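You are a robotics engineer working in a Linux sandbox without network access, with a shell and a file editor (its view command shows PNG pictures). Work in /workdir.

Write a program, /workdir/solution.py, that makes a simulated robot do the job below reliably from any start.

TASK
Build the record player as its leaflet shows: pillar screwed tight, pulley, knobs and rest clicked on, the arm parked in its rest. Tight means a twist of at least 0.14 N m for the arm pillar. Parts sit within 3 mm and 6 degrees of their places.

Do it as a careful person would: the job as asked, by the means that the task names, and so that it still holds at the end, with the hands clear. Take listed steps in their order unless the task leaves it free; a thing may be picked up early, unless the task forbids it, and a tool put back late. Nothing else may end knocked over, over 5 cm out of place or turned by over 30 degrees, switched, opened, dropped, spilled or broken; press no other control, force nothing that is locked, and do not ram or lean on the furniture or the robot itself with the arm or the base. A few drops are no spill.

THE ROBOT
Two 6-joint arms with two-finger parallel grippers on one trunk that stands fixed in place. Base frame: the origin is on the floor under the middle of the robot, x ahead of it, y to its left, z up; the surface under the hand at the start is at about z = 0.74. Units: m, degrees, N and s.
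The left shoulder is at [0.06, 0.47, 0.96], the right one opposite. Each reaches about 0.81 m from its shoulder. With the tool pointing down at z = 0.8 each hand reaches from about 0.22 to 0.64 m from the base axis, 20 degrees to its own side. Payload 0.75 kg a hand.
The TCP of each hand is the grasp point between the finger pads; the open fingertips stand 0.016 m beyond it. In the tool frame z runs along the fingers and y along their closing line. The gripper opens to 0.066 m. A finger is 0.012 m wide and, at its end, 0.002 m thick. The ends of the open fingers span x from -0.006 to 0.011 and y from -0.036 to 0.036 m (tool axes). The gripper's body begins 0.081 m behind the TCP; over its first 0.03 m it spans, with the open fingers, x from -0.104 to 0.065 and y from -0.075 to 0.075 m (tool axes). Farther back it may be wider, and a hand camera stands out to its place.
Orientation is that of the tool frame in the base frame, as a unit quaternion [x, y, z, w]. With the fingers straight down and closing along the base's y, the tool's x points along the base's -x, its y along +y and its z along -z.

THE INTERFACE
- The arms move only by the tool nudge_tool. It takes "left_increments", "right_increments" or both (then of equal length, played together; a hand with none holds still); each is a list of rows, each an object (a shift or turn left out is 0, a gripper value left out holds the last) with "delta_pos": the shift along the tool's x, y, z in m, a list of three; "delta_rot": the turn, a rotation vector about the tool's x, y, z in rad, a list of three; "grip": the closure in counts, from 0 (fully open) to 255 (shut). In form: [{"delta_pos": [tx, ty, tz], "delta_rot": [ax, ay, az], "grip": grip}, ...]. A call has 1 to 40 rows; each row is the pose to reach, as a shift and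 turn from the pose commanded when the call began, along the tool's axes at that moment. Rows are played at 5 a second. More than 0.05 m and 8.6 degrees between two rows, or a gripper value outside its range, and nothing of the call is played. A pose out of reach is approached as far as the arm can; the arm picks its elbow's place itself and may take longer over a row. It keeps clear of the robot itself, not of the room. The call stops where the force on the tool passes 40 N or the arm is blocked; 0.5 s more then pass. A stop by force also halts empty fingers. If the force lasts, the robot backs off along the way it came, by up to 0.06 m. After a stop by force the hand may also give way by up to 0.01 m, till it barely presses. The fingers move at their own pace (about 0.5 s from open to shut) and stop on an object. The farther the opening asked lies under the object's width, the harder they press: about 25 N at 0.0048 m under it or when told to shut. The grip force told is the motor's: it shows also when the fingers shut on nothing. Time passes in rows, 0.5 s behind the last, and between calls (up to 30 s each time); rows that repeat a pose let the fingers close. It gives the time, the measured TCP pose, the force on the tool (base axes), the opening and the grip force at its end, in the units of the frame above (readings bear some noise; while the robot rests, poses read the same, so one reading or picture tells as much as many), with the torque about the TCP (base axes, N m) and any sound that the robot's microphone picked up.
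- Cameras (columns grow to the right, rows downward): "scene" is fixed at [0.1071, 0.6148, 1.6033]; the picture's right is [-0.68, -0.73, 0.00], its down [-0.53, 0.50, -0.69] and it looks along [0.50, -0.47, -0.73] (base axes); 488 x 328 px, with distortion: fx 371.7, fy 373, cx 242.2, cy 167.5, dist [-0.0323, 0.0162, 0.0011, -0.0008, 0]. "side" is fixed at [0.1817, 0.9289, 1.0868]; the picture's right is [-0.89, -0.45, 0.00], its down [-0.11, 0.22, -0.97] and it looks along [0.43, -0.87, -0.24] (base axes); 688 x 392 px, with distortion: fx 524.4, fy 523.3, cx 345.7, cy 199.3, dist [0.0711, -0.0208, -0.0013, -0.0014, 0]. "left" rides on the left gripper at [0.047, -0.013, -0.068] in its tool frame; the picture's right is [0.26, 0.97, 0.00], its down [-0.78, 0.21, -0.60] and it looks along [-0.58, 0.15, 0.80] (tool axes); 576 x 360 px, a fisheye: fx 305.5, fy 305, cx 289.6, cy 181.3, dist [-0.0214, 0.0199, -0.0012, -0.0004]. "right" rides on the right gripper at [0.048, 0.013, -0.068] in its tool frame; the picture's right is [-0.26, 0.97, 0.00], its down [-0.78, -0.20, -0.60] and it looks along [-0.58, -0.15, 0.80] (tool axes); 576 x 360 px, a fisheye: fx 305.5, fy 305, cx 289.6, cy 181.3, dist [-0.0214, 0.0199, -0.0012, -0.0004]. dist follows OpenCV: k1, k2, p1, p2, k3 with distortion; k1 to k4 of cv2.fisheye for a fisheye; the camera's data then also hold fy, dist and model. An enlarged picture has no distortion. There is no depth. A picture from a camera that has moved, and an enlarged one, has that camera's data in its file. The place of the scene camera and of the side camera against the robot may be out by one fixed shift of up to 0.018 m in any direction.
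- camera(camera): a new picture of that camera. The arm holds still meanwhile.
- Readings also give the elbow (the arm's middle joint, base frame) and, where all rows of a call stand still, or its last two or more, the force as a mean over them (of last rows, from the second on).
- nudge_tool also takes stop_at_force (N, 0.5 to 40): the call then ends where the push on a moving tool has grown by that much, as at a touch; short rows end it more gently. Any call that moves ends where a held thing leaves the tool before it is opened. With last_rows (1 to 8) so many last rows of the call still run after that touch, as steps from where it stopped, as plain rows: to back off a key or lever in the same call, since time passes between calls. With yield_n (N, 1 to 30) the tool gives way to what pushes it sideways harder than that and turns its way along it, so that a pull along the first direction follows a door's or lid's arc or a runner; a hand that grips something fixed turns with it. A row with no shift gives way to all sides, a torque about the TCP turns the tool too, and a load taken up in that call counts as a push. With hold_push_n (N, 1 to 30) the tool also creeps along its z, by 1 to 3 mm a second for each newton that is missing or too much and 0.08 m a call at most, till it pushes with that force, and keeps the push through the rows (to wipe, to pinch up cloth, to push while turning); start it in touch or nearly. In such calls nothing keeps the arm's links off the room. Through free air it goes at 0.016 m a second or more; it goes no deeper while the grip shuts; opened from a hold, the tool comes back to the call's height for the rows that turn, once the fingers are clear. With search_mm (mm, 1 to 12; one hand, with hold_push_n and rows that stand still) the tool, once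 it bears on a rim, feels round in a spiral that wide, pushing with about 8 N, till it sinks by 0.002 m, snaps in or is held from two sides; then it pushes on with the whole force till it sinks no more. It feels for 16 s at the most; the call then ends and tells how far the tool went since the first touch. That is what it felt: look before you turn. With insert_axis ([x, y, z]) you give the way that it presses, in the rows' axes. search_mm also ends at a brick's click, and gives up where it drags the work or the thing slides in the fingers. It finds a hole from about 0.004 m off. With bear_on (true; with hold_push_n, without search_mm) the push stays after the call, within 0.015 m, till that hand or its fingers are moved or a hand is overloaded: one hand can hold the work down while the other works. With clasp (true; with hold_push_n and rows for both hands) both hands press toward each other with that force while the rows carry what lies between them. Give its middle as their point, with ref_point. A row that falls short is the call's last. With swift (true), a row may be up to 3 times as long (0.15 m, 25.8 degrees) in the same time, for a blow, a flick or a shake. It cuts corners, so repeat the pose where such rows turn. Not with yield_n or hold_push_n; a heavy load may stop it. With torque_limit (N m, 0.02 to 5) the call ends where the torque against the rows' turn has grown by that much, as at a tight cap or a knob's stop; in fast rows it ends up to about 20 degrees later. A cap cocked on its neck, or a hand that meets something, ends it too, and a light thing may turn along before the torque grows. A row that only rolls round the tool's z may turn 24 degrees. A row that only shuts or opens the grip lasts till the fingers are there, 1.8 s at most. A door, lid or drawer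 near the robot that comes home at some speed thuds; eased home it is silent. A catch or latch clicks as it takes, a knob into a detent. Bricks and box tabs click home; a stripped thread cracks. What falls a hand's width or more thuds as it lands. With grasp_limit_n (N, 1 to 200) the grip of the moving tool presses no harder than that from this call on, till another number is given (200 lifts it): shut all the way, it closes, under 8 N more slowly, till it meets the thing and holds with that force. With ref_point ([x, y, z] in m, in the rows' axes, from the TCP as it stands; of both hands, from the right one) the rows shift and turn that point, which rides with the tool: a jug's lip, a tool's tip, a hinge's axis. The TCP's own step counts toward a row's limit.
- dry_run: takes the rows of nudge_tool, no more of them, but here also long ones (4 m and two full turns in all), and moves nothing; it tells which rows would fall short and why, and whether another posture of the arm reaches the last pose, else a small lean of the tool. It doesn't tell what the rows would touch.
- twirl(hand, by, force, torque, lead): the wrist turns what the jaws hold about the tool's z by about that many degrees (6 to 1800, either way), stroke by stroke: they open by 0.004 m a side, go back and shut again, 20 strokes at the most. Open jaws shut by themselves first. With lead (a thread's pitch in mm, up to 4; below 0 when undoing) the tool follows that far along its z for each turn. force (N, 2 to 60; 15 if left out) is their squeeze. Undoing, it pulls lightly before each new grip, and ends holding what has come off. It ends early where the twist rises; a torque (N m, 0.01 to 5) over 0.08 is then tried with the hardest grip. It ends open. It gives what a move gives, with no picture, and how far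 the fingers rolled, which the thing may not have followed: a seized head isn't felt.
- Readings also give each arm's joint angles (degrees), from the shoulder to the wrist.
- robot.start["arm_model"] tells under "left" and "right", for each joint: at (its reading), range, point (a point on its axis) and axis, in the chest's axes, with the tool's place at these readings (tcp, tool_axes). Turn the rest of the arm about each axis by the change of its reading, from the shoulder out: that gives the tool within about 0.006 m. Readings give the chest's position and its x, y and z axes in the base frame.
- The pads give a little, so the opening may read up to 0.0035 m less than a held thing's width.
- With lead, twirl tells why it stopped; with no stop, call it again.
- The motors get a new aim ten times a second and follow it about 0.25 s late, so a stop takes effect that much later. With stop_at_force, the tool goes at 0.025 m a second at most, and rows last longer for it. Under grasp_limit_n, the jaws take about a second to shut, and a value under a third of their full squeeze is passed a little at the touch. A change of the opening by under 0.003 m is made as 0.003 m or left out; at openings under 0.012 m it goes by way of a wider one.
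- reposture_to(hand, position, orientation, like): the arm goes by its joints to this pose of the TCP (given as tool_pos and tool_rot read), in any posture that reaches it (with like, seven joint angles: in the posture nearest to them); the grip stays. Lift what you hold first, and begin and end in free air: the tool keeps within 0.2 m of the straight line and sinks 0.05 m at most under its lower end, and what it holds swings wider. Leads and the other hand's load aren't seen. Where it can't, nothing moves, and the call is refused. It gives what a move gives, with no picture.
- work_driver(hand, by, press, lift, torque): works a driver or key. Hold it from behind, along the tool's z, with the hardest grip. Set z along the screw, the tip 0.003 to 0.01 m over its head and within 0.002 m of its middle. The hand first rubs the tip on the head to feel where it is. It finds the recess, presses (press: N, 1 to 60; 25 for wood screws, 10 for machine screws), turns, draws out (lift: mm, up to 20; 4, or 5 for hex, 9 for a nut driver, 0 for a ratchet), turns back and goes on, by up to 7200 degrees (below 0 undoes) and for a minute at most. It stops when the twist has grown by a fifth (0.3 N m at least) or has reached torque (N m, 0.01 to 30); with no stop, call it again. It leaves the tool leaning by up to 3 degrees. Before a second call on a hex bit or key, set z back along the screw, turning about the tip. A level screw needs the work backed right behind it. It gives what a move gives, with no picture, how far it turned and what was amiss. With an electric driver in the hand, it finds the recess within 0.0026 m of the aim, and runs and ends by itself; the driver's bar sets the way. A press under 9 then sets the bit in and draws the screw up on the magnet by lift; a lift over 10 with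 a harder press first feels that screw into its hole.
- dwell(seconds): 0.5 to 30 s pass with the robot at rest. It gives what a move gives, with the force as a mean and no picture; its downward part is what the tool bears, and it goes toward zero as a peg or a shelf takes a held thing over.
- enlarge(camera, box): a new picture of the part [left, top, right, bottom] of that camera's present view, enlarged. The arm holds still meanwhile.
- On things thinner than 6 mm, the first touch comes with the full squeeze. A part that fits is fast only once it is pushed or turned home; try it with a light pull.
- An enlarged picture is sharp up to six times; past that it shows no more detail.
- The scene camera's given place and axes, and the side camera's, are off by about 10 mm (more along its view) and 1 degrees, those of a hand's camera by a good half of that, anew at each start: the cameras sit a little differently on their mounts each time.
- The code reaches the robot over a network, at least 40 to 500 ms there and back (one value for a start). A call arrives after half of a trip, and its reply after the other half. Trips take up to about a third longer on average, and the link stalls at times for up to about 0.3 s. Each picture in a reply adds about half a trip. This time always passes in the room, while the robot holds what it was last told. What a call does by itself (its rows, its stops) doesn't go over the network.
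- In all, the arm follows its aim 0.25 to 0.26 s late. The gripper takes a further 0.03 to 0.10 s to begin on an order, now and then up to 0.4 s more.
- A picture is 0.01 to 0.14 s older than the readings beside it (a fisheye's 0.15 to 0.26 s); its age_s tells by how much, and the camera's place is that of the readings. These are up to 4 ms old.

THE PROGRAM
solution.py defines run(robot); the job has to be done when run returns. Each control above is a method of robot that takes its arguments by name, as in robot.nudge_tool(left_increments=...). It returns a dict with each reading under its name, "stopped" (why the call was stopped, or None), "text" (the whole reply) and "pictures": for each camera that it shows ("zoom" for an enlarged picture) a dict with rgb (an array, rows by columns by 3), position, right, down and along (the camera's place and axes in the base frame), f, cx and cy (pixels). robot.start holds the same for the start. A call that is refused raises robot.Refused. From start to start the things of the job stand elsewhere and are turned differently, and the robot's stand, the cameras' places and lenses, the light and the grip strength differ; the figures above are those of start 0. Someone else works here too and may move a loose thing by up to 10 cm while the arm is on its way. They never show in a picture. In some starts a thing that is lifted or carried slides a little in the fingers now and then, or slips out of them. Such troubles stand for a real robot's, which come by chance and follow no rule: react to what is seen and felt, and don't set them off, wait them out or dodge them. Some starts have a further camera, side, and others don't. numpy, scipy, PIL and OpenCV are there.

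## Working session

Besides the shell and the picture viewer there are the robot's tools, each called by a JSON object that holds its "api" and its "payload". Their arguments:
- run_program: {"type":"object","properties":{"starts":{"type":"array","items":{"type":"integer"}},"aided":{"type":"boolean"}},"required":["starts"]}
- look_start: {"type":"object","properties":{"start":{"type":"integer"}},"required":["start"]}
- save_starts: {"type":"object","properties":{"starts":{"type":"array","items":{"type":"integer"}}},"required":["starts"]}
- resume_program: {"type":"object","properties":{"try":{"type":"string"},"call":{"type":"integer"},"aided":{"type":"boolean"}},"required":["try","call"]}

Start 0 reads:
t: 0.0
left_tool_pos: [0.3671, 0.1981, 1.0199]
left_tool_rot: [0.002, 1.0, 0.004, -0.005]
left_force: [-0.6, -0.4, -1.1]
left_torque: [0.01, -0.02, -0.01]
left_width: 0.066
left_gripper_force: 0.0
left_joint angles: [41.5, 10.7, 0.0, 83.9, 0.1, 86.2, 41.3]
left_elbow: [0.146, 0.394, 1.244]
right_tool_pos: [0.3447, -0.0709, 0.9777]
right_tool_rot: [-0.002, 1.0, -0.007, -0.004]
right_force: [0.1, -0.3, 1.2]
right_torque: [-0.01, -0.02, -0.01]
right_width: 0.066
right_gripper_force: 0.1
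right_joint angles: [54.5, 28.2, 0.0, 65.4, 0.0, 87.4, 54.2]
right_elbow: [0.173, -0.3121, 1.196]
chest position: [-0.0001, -0.0, 0.96]
chest axes: [[1.0, -0.0002, 0.0], [0.0002, 1.0, 0.0], [0.0, 0.0, 1.0]]
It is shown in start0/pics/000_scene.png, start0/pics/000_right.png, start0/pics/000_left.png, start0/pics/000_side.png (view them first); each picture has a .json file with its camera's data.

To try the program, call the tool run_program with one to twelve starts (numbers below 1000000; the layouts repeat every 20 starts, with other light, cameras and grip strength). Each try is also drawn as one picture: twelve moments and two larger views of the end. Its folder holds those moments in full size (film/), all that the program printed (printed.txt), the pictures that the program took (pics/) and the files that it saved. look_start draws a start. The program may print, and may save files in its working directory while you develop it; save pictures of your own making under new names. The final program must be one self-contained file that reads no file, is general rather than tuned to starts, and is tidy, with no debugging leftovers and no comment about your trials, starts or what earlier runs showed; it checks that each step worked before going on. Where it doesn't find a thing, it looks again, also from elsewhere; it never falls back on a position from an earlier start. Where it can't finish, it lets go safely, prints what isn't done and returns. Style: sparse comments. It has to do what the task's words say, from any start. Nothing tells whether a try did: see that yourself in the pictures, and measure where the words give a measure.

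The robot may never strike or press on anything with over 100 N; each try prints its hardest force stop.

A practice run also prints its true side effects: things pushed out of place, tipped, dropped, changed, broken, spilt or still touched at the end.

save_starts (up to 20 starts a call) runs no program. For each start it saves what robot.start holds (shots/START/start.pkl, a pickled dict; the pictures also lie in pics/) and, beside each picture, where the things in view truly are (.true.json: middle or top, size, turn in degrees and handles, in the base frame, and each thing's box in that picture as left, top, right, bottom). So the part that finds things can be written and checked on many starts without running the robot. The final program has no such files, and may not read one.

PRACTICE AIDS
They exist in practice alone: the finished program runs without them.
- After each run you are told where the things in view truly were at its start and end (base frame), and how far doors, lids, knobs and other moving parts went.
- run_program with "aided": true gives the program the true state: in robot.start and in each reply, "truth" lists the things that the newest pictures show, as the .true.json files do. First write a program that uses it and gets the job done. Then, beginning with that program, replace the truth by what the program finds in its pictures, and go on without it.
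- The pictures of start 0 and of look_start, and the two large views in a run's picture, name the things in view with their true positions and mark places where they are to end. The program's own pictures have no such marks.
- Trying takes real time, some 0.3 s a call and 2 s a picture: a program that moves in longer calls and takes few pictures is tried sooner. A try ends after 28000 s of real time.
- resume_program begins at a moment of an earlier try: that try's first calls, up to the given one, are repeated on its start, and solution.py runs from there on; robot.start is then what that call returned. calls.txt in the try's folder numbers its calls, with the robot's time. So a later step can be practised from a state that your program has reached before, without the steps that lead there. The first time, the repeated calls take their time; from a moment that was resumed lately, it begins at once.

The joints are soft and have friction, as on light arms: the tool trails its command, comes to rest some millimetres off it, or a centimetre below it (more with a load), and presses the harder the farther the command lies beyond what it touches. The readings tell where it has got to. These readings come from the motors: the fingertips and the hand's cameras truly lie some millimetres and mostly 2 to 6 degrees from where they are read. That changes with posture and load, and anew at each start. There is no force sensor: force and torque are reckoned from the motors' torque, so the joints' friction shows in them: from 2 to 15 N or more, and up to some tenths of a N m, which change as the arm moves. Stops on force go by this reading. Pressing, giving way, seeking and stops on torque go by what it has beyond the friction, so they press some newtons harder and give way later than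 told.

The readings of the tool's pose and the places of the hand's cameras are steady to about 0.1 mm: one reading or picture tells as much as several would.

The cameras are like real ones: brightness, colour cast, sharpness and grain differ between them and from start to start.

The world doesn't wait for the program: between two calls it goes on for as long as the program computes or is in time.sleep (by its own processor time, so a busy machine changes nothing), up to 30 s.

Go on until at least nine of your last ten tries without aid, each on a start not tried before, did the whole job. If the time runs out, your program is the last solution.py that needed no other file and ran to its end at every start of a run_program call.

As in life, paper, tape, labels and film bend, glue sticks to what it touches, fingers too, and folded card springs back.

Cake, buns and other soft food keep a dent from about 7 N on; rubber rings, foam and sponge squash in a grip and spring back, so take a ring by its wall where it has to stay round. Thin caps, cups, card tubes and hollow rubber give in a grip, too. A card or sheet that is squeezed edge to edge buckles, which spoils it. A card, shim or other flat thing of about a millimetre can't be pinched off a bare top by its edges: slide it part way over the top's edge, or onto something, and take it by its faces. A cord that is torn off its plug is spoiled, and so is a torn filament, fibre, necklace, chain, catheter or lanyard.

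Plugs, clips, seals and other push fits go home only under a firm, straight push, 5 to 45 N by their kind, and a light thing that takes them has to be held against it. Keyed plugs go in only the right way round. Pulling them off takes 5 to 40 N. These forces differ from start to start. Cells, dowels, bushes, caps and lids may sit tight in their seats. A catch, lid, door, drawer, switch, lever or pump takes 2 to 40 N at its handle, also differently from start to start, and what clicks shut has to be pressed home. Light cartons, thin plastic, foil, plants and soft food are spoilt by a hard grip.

```bash
cd /workdir; ls -laR . | head -60; cat start0/pics/*.json; nproc; free -g; python3 -c "import numpy, scipy, cv2, PIL; print(numpy.__version__, scipy.__version__, cv2.__version__, PIL.__version__)"
```

```text
.:
total 16
drwxr-xr-x  4 agent agent 4096 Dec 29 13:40 .
drwxr-xr-x 22 root  root  4096 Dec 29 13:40 ..
drwxr-xr-x  2 agent agent 4096 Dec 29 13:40 pics
drwxr-xr-x  3 agent agent 4096 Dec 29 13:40 start0

./pics:
total 8
drwxr-xr-x 2 agent agent 4096 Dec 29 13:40 .
drwxr-xr-x 4 agent agent 4096 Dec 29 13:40 ..

./start0:
total 12
drwxr-xr-x 3 agent agent 4096 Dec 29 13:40 .
drwxr-xr-x 4 agent agent 4096 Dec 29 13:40 ..
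drwxr-xr-x 2 agent agent 4096 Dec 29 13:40 pics

./start0/pics:
total 1300
drwxr-xr-x 2 agent agent   4096 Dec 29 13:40 .
drwxr-xr-x 3 agent agent   4096 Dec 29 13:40 ..
-rw-r--r-- 1 agent agent    274 Jan  1  1970 000_left.json
-rw-r--r-- 1 agent agent 316295 Jan  1  1970 000_left.png
-rw-r--r-- 1 agent agent    276 Jan  1  1970 000_right.json
-rw-r--r-- 1 agent agent 288544 Jan  1  1970 000_right.png
-rw-r--r-- 1 agent agent    278 Jan  1  1970 000_scene.json
-rw-r--r-- 1 agent agent 288061 Jan  1  1970 000_scene.png
-rw-r--r-- 1 agent agent    279 Jan  1  1970 000_side.json
-rw-r--r-- 1 agent agent 402198 Jan  1  1970 000_side.png
{"position": [0.321, 0.1848, 1.0887], "right": [-0.252, 0.9676, 0.0111], "down": [0.7834, 0.1972, 0.5894], "along": [0.5681, 0.1572, -0.8078], "f": 305.5, "cx": 289.6, "cy": 181.3, "fy": 305.0, "dist": [-0.0214, 0.0199, -0.0012, -0.0004], "model": "fisheye", "age_s": 0.187}{"position": [0.298, -0.0582, 1.046], "right": [0.2524, 0.9675, -0.0171], "down": [0.7823, -0.1937, 0.592], "along": [0.5695, -0.1629, -0.8057], "f": 305.5, "cx": 289.6, "cy": 181.3, "fy": 305.0, "dist": [-0.0214, 0.0199, -0.0012, -0.0004], "model": "fisheye", "age_s": 0.203}{"position": [0.1071, 0.6148, 1.6033], "right": [-0.6816, -0.7317, 0.0], "down": [-0.5318, 0.4954, -0.6869], "along": [0.5026, -0.4682, -0.7268], "f": 371.7, "cx": 242.2, "cy": 167.5, "fy": 373.0, "dist": [-0.0323, 0.0162, 0.0011, -0.0008, 0], "model": "radial", "age_s": 0.118}{"position": [0.1817, 0.9289, 1.0868], "right": [-0.8938, -0.4484, 0.0], "down": [-0.1093, 0.2178, -0.9698], "along": [0.4349, -0.8669, -0.2437], "f": 524.4, "cx": 345.7, "cy": 199.3, "fy": 523.3, "dist": [0.0711, -0.0208, -0.0013, -0.0014, 0], "model": "radial", "age_s": 0.139}2
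               total        used        free      shared  buff/cache   available
Mem:               3           0           3           0           0           3
Swap:              0           0           0
2.3.5 1.16.1 4.12.0 12.3.0
```

View /workdir/start0/pics/000_scene.png

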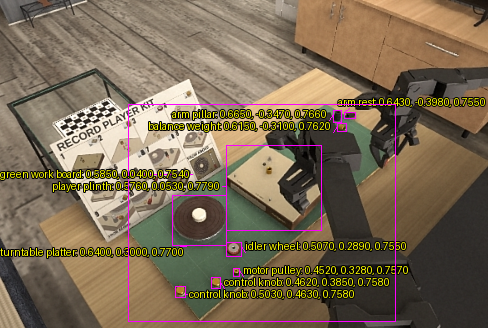

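View /workdir/start0/pics/000_right.png

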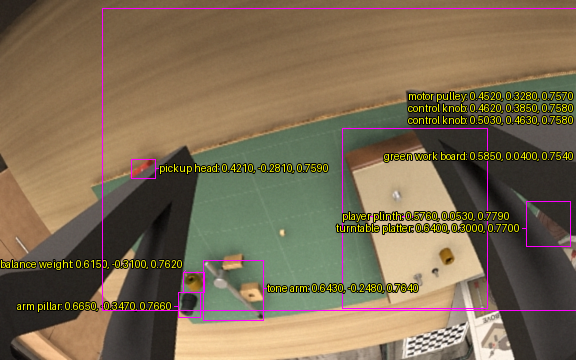

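View /workdir/start0/pics/000_left.png

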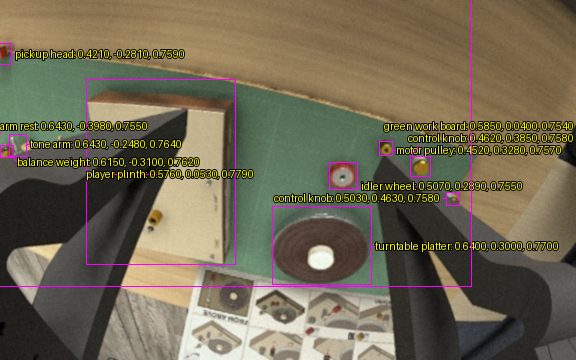

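View /workdir/start0/pics/000_side.png

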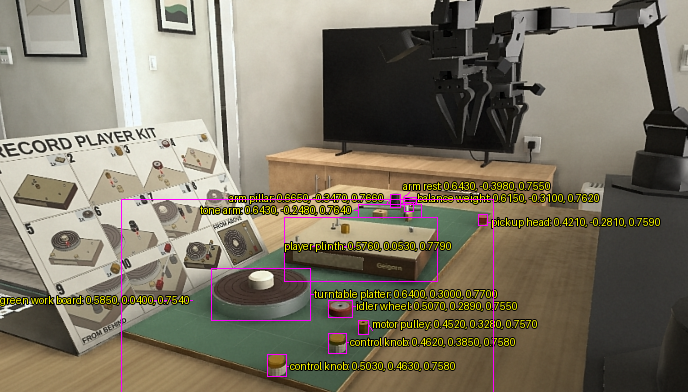

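{"api": "save_starts", "payload": {"starts": [0,1,2,3,4,5,6,7,8,9,10,11,12,13,14,15,16,17,18,19]}}

```text
shots/0: start.pkl, pics/000_scene.true.json, pics/000_right.true.json, pics/000_left.true.json, pics/000_side.true.json
shots/1: start.pkl, pics/000_scene.true.json, pics/000_right.true.json, pics/000_left.true.json, pics/000_side.true.json
shots/2: start.pkl, pics/000_scene.true.json, pics/000_right.true.json, pics/000_left.true.json, pics/000_side.true.json
shots/3: start.pkl, pics/000_scene.true.json, pics/000_right.true.json, pics/000_left.true.json, pics/000_side.true.json
shots/4: start.pkl, pics/000_scene.true.json, pics/000_right.true.json, pics/000_left.true.json, pics/000_side.true.json
shots/5: start.pkl, pics/000_scene.true.json, pics/000_right.true.json, pics/000_left.true.json, pics/000_side.true.json
shots/6: start.pkl, pics/000_scene.true.json, pics/000_right.true.json, pics/000_left.true.json, pics/000_side.true.json
shots/7: start.pkl, pics/000_scene.true.json, pics/000_right.true.json, pics/000_left.true.json, pics/000_side.true.json
shots/8: start.pkl, pics/000_scene.true.json, pics/000_right.true.json, pics/000_left.true.json, pics/000_side.true.json
shots/9: start.pkl, pics/000_scene.true.json, pics/000_right.true.json, pics/000_left.true.json, pics/000_side.true.json
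shots/10: start.pkl, pics/000_scene.true.json, pics/000_right.true.json, pics/000_left.true.json, pics/000_side.true.json
shots/11: start.pkl, pics/000_scene.true.json, pics/000_right.true.json, pics/000_left.true.json, pics/000_side.true.json
shots/12: start.pkl, pics/000_scene.true.json, pics/000_right.true.json, pics/000_left.true.json, pics/000_side.true.json
shots/13: start.pkl, pics/000_scene.true.json, pics/000_right.true.json, pics/000_left.true.json, pics/000_side.true.json
shots/14: start.pkl, pics/000_scene.true.json, pics/000_right.true.json, pics/000_left.true.json, pics/000_side.true.json
shots/15: start.pkl, pics/000_scene.true.json, pics/000_right.true.json, pics/000_left.true.json, pics/000_side.true.json
shots/16: start.pkl, pics/000_scene.true.json, pics/000_right.true.json, pics/000_left.true.json, pics/000_side.true.json
shots/17: start.pkl, pics/000_scene.true.json, pics/000_right.true.json, pics/000_left.true.json, pics/000_side.true.json
shots/18: start.pkl, pics/000_scene.true.json, pics/000_right.true.json, pics/000_left.true.json, pics/000_side.true.json
shots/19: start.pkl, pics/000_scene.true.json, pics/000_right.true.json, pics/000_left.true.json, pics/000_side.true.json
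```

```bash
cd /workdir; cat > solution.py <<'EOF'
import numpy as np
from PIL import Image
def run(robot):
    s = robot.start
    for k,v in s.items():
        if k!='pictures': print(k, repr(v))
    for c,p in s['pictures'].items():
        print(c, {k:v for k,v in p.items() if k!='rgb'})
    print([a for a in dir(robot) if not a.startswith('_')])
    r = robot.enlarge(camera='side', box=[0,110,280,360])
    print(r['text'])
    print({k:v for k,v in r['pictures']['zoom'].items() if k!='rgb'}, r['pictures']['zoom']['rgb'].shape)
    r = robot.enlarge(camera='scene', box=[40,70,230,240])
    for y in (135,195,255):
        for x in (0,80,160):
            r = robot.enlarge(camera='side', box=[x,y,x+115,y+80])
EOF
```

```text
(no output)
```

{"api": "run_program", "payload": {"starts": [0], "aided": true}}

```text
start 0: the program ran to its end; ended at 3 s after 11 calls; force stops 0; side effects: none; picture: runs/002_start0/film.png
truly, at the start (base frame, m): player plinth middle [0.576, 0.053, 0.779], turned -174.0 degrees; idler wheel middle [0.507, 0.289, 0.755], turned 61.0 degrees; turntable platter middle [0.64, 0.3, 0.77], turned -90.0 degrees; tone arm middle [0.643, -0.248, 0.764], turned 100.0 degrees; balance weight middle [0.615, -0.31, 0.762], turned -90.0 degrees; pickup head middle [0.421, -0.281, 0.759], turned -164.0 degrees; motor pulley middle [0.452, 0.328, 0.757], turned 115.0 degrees; arm pillar middle [0.665, -0.347, 0.766], turned 151.0 degrees; arm rest middle [0.643, -0.398, 0.755], turned -90.0 degrees; control knob middle [0.462, 0.385, 0.758], turned -155.0 degrees; control knob middle [0.503, 0.463, 0.758], turned 14.0 degrees; green work board middle [0.585, 0.04, 0.754], turned -90.0 degrees
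truly, at the end (base frame, m): player plinth middle [0.576, 0.053, 0.779], turned -174.0 degrees; idler wheel middle [0.507, 0.289, 0.755], turned 61.0 degrees; turntable platter middle [0.64, 0.3, 0.77], turned -90.0 degrees; tone arm middle [0.643, -0.248, 0.764], turned 100.0 degrees; balance weight middle [0.615, -0.31, 0.762], turned -90.0 degrees; pickup head middle [0.421, -0.281, 0.759], turned -164.0 degrees; motor pulley middle [0.452, 0.328, 0.757], turned 115.0 degrees; arm pillar middle [0.665, -0.347, 0.766], turned 151.0 degrees; arm rest middle [0.643, -0.398, 0.755], turned -90.0 degrees; control knob middle [0.462, 0.385, 0.758], turned -155.0 degrees; control knob middle [0.503, 0.463, 0.758], turned 14.0 degrees; green work board middle [0.585, 0.04, 0.754], turned -90.0 degrees
alse], 'tcp': [0.3672, 0.1982, 0.0599], 'tool_axes': [[-0.9999, 0.0029, 0.0112], [0.003, 1.0, 0.009], [-0.0112, 0.009, -0.9999]]}, 'right': {'at': [54.51, 28.21, 0.0, 65.41, -0.01, 87.4, 54.2], 'range': [[-175.0, 175.0], [-104.0, 70.0], [0.0, 0.0], [2.0, 178.0], [-175.0, 175.0], [-105.0, 126.0], [-175.0, 175.0]], 'point': [[0.06, -0.47, -0.048], [0.06, -0.47, 0.0], [0.06, -0.47, 0.0], [0.1728, -0.3118, 0.2362], [0.2887, -0.1493, 0.2236], [0.3466, -0.068, 0.2173], [0.3456, -0.0696, 0.1126]], 'axis': [[0.0, 0.0, 1.0], [-0.8142, 0.5806, 0.0], [0.0, 0.0, 0.0], [-0.8142, 0.5806, 0.0], [0.5794, 0.8126, -0.0631], [-0.8142, 0.5806, -0.0002], [-0.0101, -0.0146, -0.9998]], 'slides': [False, False, False, False, False, False, False], 'tcp': [0.3447, -0.071, 0.0176], 'tool_axes': [[-0.9999, -0.0045, 0.0094], [-0.0046, 0.9999, -0.0145], [-0.0093, -0.0146, -0.9999]]}}
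scene {'position': array([0.1071, 0.6148, 1.6033]), 'right': array([-0.6816, -0.7317,  0.    ]), 'down': array([-0.5318,  0.4954, -0.6869]), 'along': array([ 0.5026, -0.4682, -0.7268]), 'f': 371.7, 'cx': 242.2, 'cy': 167.5, 'fy': 373.0, 'dist': array([-0.0323,  0.0162,  0.0011, -0.0008,  0.    ]), 'model': 'radial', 'age_s': 0.118}
right {'position': array([ 0.298 , -0.0582,  1.046 ]), 'right': array([ 0.2524,  0.9675, -0.0171]), 'down': array([ 0.7823, -0.1937,  0.592 ]), 'along': array([ 0.5695, -0.1629, -0.8057]), 'f': 305.5, 'cx': 289.6, 'cy': 181.3, 'fy': 305.0, 'dist': array([-0.0214,  0.0199, -0.0012, -0.0004]), 'model': 'fisheye', 'age_s': 0.203}
left {'position': array([0.321 , 0.1848, 1.0887]), 'right': array([-0.252 ,  0.9676,  0.0111]), 'down': array([0.7834, 0.1972, 0.5894]), 'along': array([ 0.5681,  0.1572, -0.8078]), 'f': 305.5, 'cx': 289.6, 'cy': 181.3, 'fy': 305.0, 'dist': array([-0.0214,  0.0199, -0.0012, -0.0004]), 'model': 'fisheye', 'age_s': 0.187}
side {'position': array([0.1817, 0.9289, 1.0868]), 'right': array([-0.8938, -0.4484,  0.    ]), 'down': array([-0.1093,  0.2178, -0.9698]), 'along': array([ 0.4349, -0.8669, -0.2437]), 'f': 524.4, 'cx': 345.7, 'cy': 199.3, 'fy': 523.3, 'dist': array([ 0.0711, -0.0208, -0.0013, -0.0014,  0.    ]), 'model': 'radial', 'age_s': 0.139}
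['Refused', 'start']
1.56 times; it has an f, cx and cy of its own
{'position': array([0.1817, 0.9289, 1.0868]), 'right': array([-0.8938, -0.4484,  0.    ]), 'down': array([-0.1093,  0.2178, -0.9698]), 'along': array([ 0.4349, -0.8669, -0.2437]), 'f': 818.0, 'cx': 548.1, 'cy': 138.9, 'age_s': 0.135} (389, 688, 3)
```

```bash
cd /workdir; ls -R runs/002_start0 | head -80; head -c 7000 runs/002_start0/printed.txt; cat runs/002_start0/calls.txt; cat shots/0/pics/000_scene.true.json
```

```text
runs/002_start0:
calls.txt
film
film.png
pics
printed.txt
solution.py

runs/002_start0/film:
00_0s.png
01_0s.png
02_0s.png
03_0s.png
04_0s.png
05_0s.png
06_3s.png
07_3s.png
08_3s.png
09_3s.png
10_3s.png
11_3s.png

runs/002_start0/pics:
000_left.json
000_left.png
000_right.json
000_right.png
000_scene.json
000_scene.png
000_side.json
000_side.png
001_zoom.json
001_zoom.png
002_zoom.json
002_zoom.png
003_zoom.json
003_zoom.png
004_zoom.json
004_zoom.png
005_zoom.json
005_zoom.png
006_zoom.json
006_zoom.png
007_zoom.json
007_zoom.png
008_zoom.json
008_zoom.png
009_zoom.json
009_zoom.png
010_zoom.json
010_zoom.png
011_zoom.json
011_zoom.png
stopped None
text 't: 0.0\nleft_tool_pos: [0.3671, 0.1981, 1.0199]\nleft_tool_rot: [0.002, 1.0, 0.004, -0.005]\nleft_force: [-0.6, -0.4, -1.1]\nleft_torque: [0.01, -0.02, -0.01]\nleft_width: 0.066\nleft_gripper_force: 0.0\nleft_joint angles: [41.5, 10.7, 0.0, 83.9, 0.1, 86.2, 41.3]\nleft_elbow: [0.146, 0.394, 1.244]\nright_tool_pos: [0.3447, -0.0709, 0.9777]\nright_tool_rot: [-0.002, 1.0, -0.007, -0.004]\nright_force: [0.1, -0.3, 1.2]\nright_torque: [-0.01, -0.02, -0.01]\nright_width: 0.066\nright_gripper_force: 0.1\nright_joint angles: [54.5, 28.2, 0.0, 65.4, 0.0, 87.4, 54.2]\nright_elbow: [0.173, -0.3121, 1.196]\nchest position: [-0.0001, -0.0, 0.96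]\nchest axes: [[1.0, -0.0002, 0.0], [0.0002, 1.0, 0.0], [0.0, 0.0, 1.0]]'
t 0.0
left_tool_pos [0.3671, 0.1981, 1.0199]
left_tool_rot [0.002, 1.0, 0.004, -0.005]
left_force [-0.6, -0.4, -1.1]
left_torque [0.01, -0.02, -0.01]
left_width 0.066
left_gripper_force 0.0
left_joint angles [41.5, 10.7, 0.0, 83.9, 0.1, 86.2, 41.3]
left_elbow [0.146, 0.394, 1.244]
right_tool_pos [0.3447, -0.0709, 0.9777]
right_tool_rot [-0.002, 1.0, -0.007, -0.004]
right_force [0.1, -0.3, 1.2]
right_torque [-0.01, -0.02, -0.01]
right_width 0.066
right_gripper_force 0.1
right_joint angles [54.5, 28.2, 0.0, 65.4, 0.0, 87.4, 54.2]
right_elbow [0.173, -0.3121, 1.196]
chest position [-0.0001, -0.0, 0.96]
chest axes [[1.0, -0.0002, 0.0], [0.0002, 1.0, 0.0], [0.0, 0.0, 1.0]]
truth [{'name': 'player plinth', 'centre': [0.576, 0.053, 0.779], 'size': [0.25, 0.19, 0.059], 'yaw': -174.0, 'tilt': 0, 'foot_top_z': [0.75, 0.809]}, {'name': 'idler wheel', 'centre': [0.507, 0.289, 0.755], 'size': [0.036, 0.035, 0.011], 'yaw': 61.0, 'tilt': 0, 'foot_top_z': [0.75, 0.761]}, {'name': 'turntable platter', 'centre': [0.64, 0.3, 0.77], 'size': [0.151, 0.151, 0.04], 'yaw': -90.0, 'tilt': 0, 'foot_top_z': [0.75, 0.79]}, {'name': 'tone arm', 'centre': [0.643, -0.248, 0.764], 'size': [0.022, 0.159, 0.031], 'yaw': 100.0, 'tilt': 3, 'foot_top_z': [0.745, 0.783]}, {'name': 'balance weight', 'centre': [0.615, -0.31, 0.762], 'size': [0.023, 0.023, 0.018], 'yaw': -90.0, 'tilt': 90, 'foot_top_z': [0.75, 0.773]}, {'name': 'pickup head', 'centre': [0.421, -0.281, 0.759], 'size': [0.018, 0.032, 0.019], 'yaw': -164.0, 'tilt': 0, 'foot_top_z': [0.75, 0.769]}, {'name': 'motor pulley', 'centre': [0.452, 0.328, 0.757], 'size': [0.014, 0.014, 0.014], 'yaw': 115.0, 'tilt': 0, 'foot_top_z': [0.75, 0.764]}, {'name': 'arm pillar', 'centre': [0.665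, -0.347, 0.766], 'size': [0.027, 0.027, 0.032], 'yaw': 151.0, 'tilt': 0, 'foot_top_z': [0.75, 0.782]}, {'name': 'arm rest', 'centre': [0.643, -0.398, 0.755], 'size': [0.014, 0.014, 0.046], 'yaw': -90.0, 'tilt': 71, 'foot_top_z': [0.74, 0.769]}, {'name': 'control knob', 'centre': [0.462, 0.385, 0.758], 'size': [0.022, 0.022, 0.017], 'yaw': -155.0, 'tilt': 0, 'foot_top_z': [0.75, 0.767]}, {'name': 'control knob', 'centre': [0.503, 0.463, 0.758], 'size': [0.022, 0.022, 0.017], 'yaw': 14.0, 'tilt': 0, 'foot_top_z': [0.75, 0.767]}, {'name': 'green work board', 'centre': [0.585, 0.04, 0.754], 'size': [0.86, 0.33, 0.029], 'yaw': -90.0, 'tilt': 0, 'foot_top_z': [0.74, 0.769]}]
arm_model {'left': {'at': [41.48, 10.67, 0.0, 83.94, 0.07, 86.24, 41.26], 'range': [[-175.0, 175.0], [-104.0, 70.0], [0.0, 0.0], [2.0, 178.0], [-175.0, 175.0], [-105.0, 126.0], [-175.0, 175.0]], 'point': [[0.06, 0.47, -0.0481], [0.06, 0.47, 0.0], [0.06, 0.47, 0.0], [0.1455, 0.3944, 0.2838], [0.2948, 0.2624, 0.2677], [0.3695, 0.1964, 0.2597], [0.3682, 0.1973, 0.1549]], 'axis': [[0.0, 0.0, -1.0], [0.6624, 0.7492, 0.0], [0.0, 0.0, 0.0], [0.6624, 0.7492, 0.0], [-0.7468, 0.6602, 0.0804], [0.6623, 0.7492, -0.0012], [0.012, -0.009, 0.9999]], 'slides': [False, False, False, False, False, False, False], 'tcp': [0.3672, 0.1982, 0.0599], 'tool_axes': [[-0.9999, 0.0029, 0.0112], [0.003, 1.0, 0.009], [-0.0112, 0.009, -0.9999]]}, 'right': {'at': [54.51, 28.21, 0.0, 65.41, -0.01, 87.4, 54.2], 'range': [[-175.0, 175.0], [-104.0, 70.0], [0.0, 0.0], [2.0, 178.0], [-175.0, 175.0], [-105.0, 126.0], [-175.0, 175.0]], 'point': [[0.06, -0.47, -0.048], [0.06, -0.47, 0.0], [0.06, -0.47, 0.0], [0.1728, -0.3118, 0.2362], [0.2887, -0.1493, 0.2236], [0.3466, -0.068, 0.2173], [0.3456, -0.0696, 0.1126]], 'axis': [[0.0, 0.0, 1.0], [-0.8142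, 0.5806, 0.0], [0.0, 0.0, 0.0], [-0.8142, 0.5806, 0.0], [0.5794, 0.8126, -0.0631], [-0.8142, 0.5806, -0.0002], [-0.0101, -0.0146, -0.9998]], 'slides': [False, False, False, False, False, False, False], 'tcp': [0.3447, -0.071, 0.0176], 'tool_axes': [[-0.9999, -0.0045, 0.0094], [-0.0046, 0.9999, -0.0145], [-0.0093, -0.0146, -0.9999]]}}
scene {'position': array([0.1071, 0.6148, 1.6033]), 'right': array([-0.6816, -0.7317,  0.    ]), 'down': array([-0.5318,  0.4954, -0.6869]), 'along': array([ 0.5026, -0.4682, -0.7268]), 'f': 371.7, 'cx': 242.2, 'cy': 167.5, 'fy': 373.0, 'dist': array([-0.0323,  0.0162,  0.0011, -0.0008,  0.    ]), 'model': 'radial', 'age_s': 0.118}
right {'position': array([ 0.298 , -0.0582,  1.046 ]), 'right': array([ 0.2524,  0.9675, -0.0171]), 'down': array([ 0.7823, -0.1937,  0.592 ]), 'along': array([ 0.5695, -0.1629, -0.8057]), 'f': 305.5, 'cx': 289.6, 'cy': 181.3, 'fy': 305.0, 'dist': array([-0.0214,  0.0199, -0.0012, -0.0004]), 'model': 'fisheye', 'age_s': 0.203}
left {'position': array([0.321 , 0.1848, 1.0887]), 'right': array([-0.252 ,  0.9676,  0.0111]), 'down': array([0.7834, 0.1972, 0.5894]), 'along': array([ 0.5681,  0.1572, -0.8078]), 'f': 305.5, 'cx': 289.6, 'cy': 181.3, 'fy': 305.0, 'dist': array([-0.0214,  0.0199, -0.0012, -0.0004]), 'model': 'fisheye', 'age_s': 0.187}
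side {'position': array([0.1817, 0.9289, 1.0868]), 'right': array([-0.8938, -0.4484,  0.    ]), 'down': array([-0.1093,  0.2178, -0.9698]), 'along': array([ 0.4349, -0.8669, -0.2437]), 'f': 524.4, 'cx': 345.7, 'cy': 199.3, 'fy': 523.3, 'dist': array([ 0.0711, -0.0208, -0.0013, -0.0014,  0.    ]), 'model': 'radial', 'age_s': 0.139}
['Refused', 'start']
1.56 times; it has an f, cx and cy of its own
{'position': array([0.1817, 0.9289, 1.0868]), 'right': array([-0.8938, -0.4484,  0.    ]), 'down': array([-0.1093,  0.2178, -0.9698]), 'along': array([ 0.4349, -0.8669, -0.2437]), 'f': 818.0, 'cx': 548.1, 'cy': 138.9, 'age_s': 0.135} (389, 688, 3)
1 0.1 s enlarge
2 0.4 s enlarge
3 0.7 s enlarge
4 1.0 s enlarge
5 1.3 s enlarge
6 1.6 s enlarge
7 1.9 s enlarge
8 2.1 s enlarge
9 2.5 s enlarge
10 2.7 s enlarge
11 3.0 s enlarge
{"time_s": 0.0, "things": [{"name": "player plinth", "centre": [0.576, 0.053, 0.779], "size": [0.25, 0.19, 0.059], "yaw": -174.0, "tilt": 0, "foot_top_z": [0.75, 0.809], "box": [226, 145, 321, 230]}, {"name": "idler wheel", "centre": [0.507, 0.289, 0.755], "size": [0.036, 0.035, 0.011], "yaw": 61.0, "tilt": 0, "foot_top_z": [0.75, 0.761], "box": [226, 242, 241, 256]}, {"name": "turntable platter", "centre": [0.64, 0.3, 0.77], "size": [0.151, 0.151, 0.04], "yaw": -90.0, "tilt": 0, "foot_top_z": [0.75, 0.79], "box": [172, 195, 226, 245]}, {"name": "tone arm", "centre": [0.643, -0.248, 0.764], "size": [0.022, 0.159, 0.031], "yaw": 100.0, "tilt": 3, "foot_top_z": [0.745, 0.783]}, {"name": "balance weight", "centre": [0.615, -0.31, 0.762], "size": [0.023, 0.023, 0.018], "yaw": -90.0, "tilt": 90, "foot_top_z": [0.75, 0.773], "box": [337, 123, 346, 131]}, {"name": "pickup head", "centre": [0.421, -0.281, 0.759], "size": [0.018, 0.032, 0.019], "yaw": -164.0, "tilt": 0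, "foot_top_z": [0.75, 0.769]}, {"name": "motor pulley", "centre": [0.452, 0.328, 0.757], "size": [0.014, 0.014, 0.014], "yaw": 115.0, "tilt": 0, "foot_top_z": [0.75, 0.764], "box": [233, 268, 239, 276]}, {"name": "arm pillar", "centre": [0.665, -0.347, 0.766], "size": [0.027, 0.027, 0.032], "yaw": 151.0, "tilt": 0, "foot_top_z": [0.75, 0.782], "box": [333, 110, 341, 122]}, {"name": "arm rest", "centre": [0.643, -0.398, 0.755], "size": [0.014, 0.014, 0.046], "yaw": -90.0, "tilt": 71, "foot_top_z": [0.74, 0.769], "box": [344, 112, 355, 118]}, {"name": "control knob", "centre": [0.462, 0.385, 0.758], "size": [0.022, 0.022, 0.017], "yaw": -155.0, "tilt": 0, "foot_top_z": [0.75, 0.767], "box": [211, 277, 220, 288]}, {"name": "control knob", "centre": [0.503, 0.463, 0.758], "size": [0.022, 0.022, 0.017], "yaw": 14.0, "tilt": 0, "foot_top_z": [0.75, 0.767], "box": [175, 286, 185, 297]}, {"name": "green work board", "centre": [0.585, 0.04, 0.754], "size": [0.86, 0.33, 0.029], "yaw": -90.0, "tilt": 0, "foot_top_z": [0.74, 0.769], "box": [128, 104, 395, 321]}]}
```

View /workdir/runs/002_start0/pics/001_zoom.png

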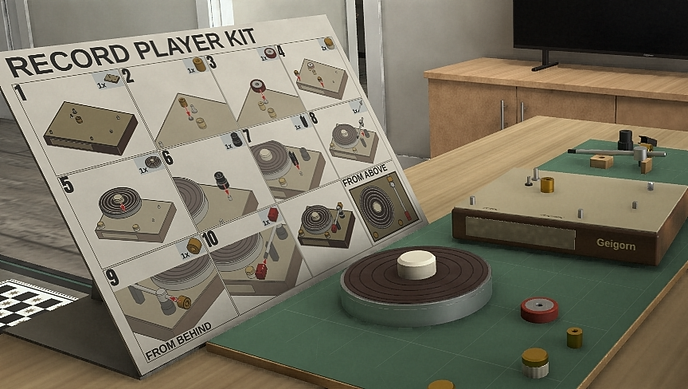

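View /workdir/runs/002_start0/pics/002_zoom.png

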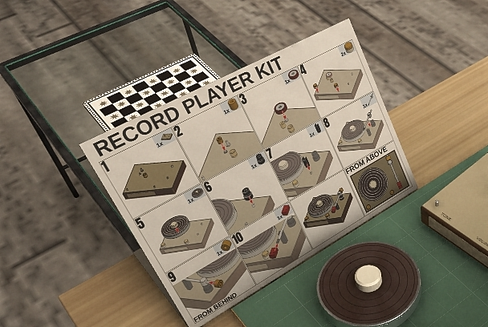

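View /workdir/runs/002_start0/film.png

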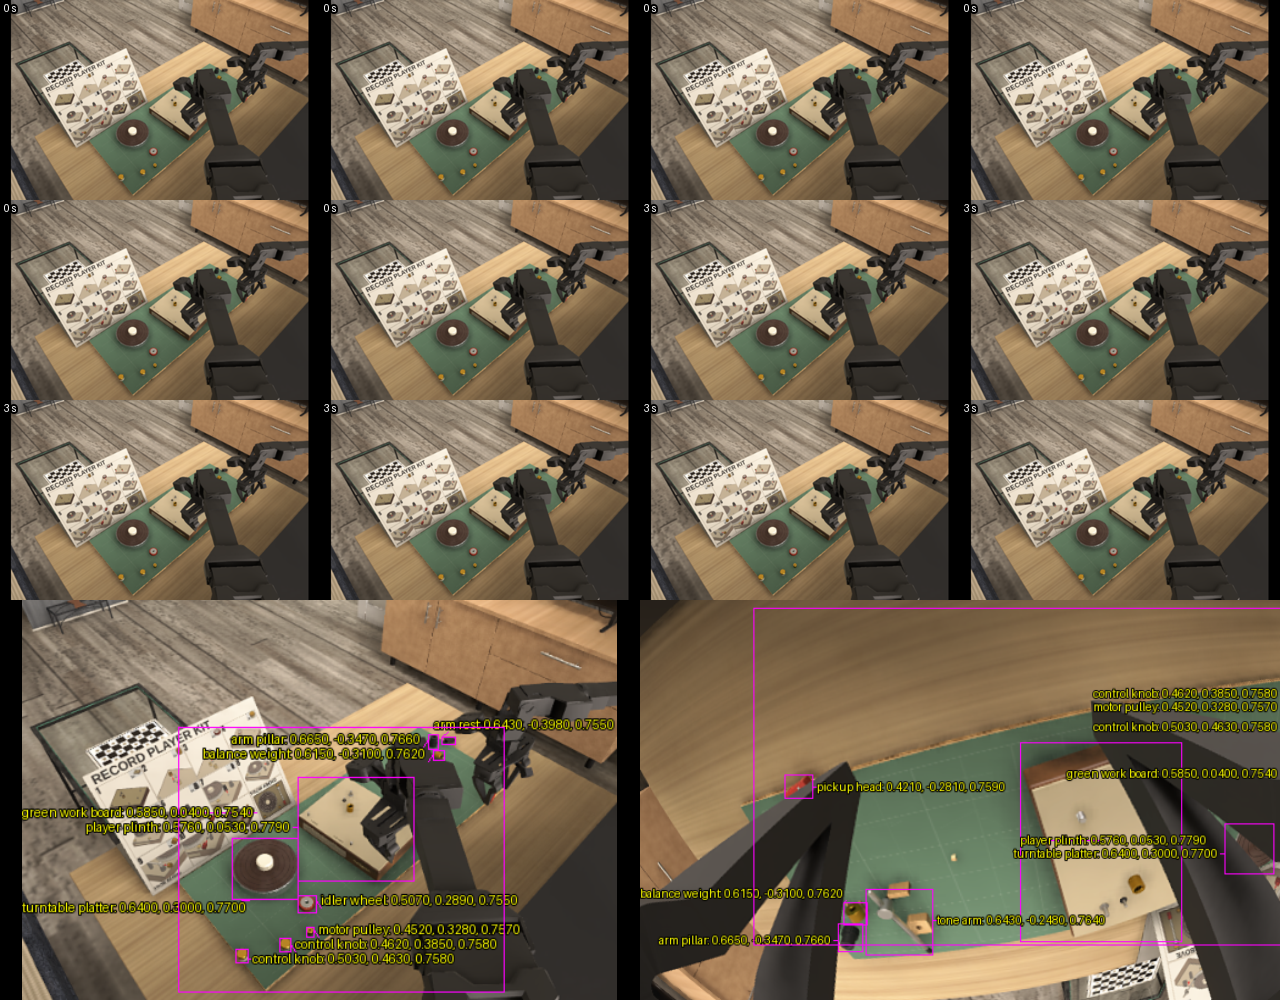

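```bash
cd /workdir; python3 -c "
from PIL import Image
ims=[Image.open(f'runs/002_start0/pics/{i:03d}_zoom.png') for i in range(3,12)]
w,h=ims[0].size;print(w,h)
M=Image.new('RGB',(3*w,3*h))
for i,im in enumerate(ims): M.paste(im,((i%3)*w,(i//3)*h))
M.save('pics/leaf_m.png')
M=Image.new('RGB',(4*488,5*328))
for i in range(20): M.paste(Image.open(f'shots/{i}/pics/000_scene.png').resize((488,328)),((i%4)*488,(i//4)*328))
M.save('pics/scenes.png')
"; ls shots/*/pics | grep -c side.png
```

```text
688 389
20
```

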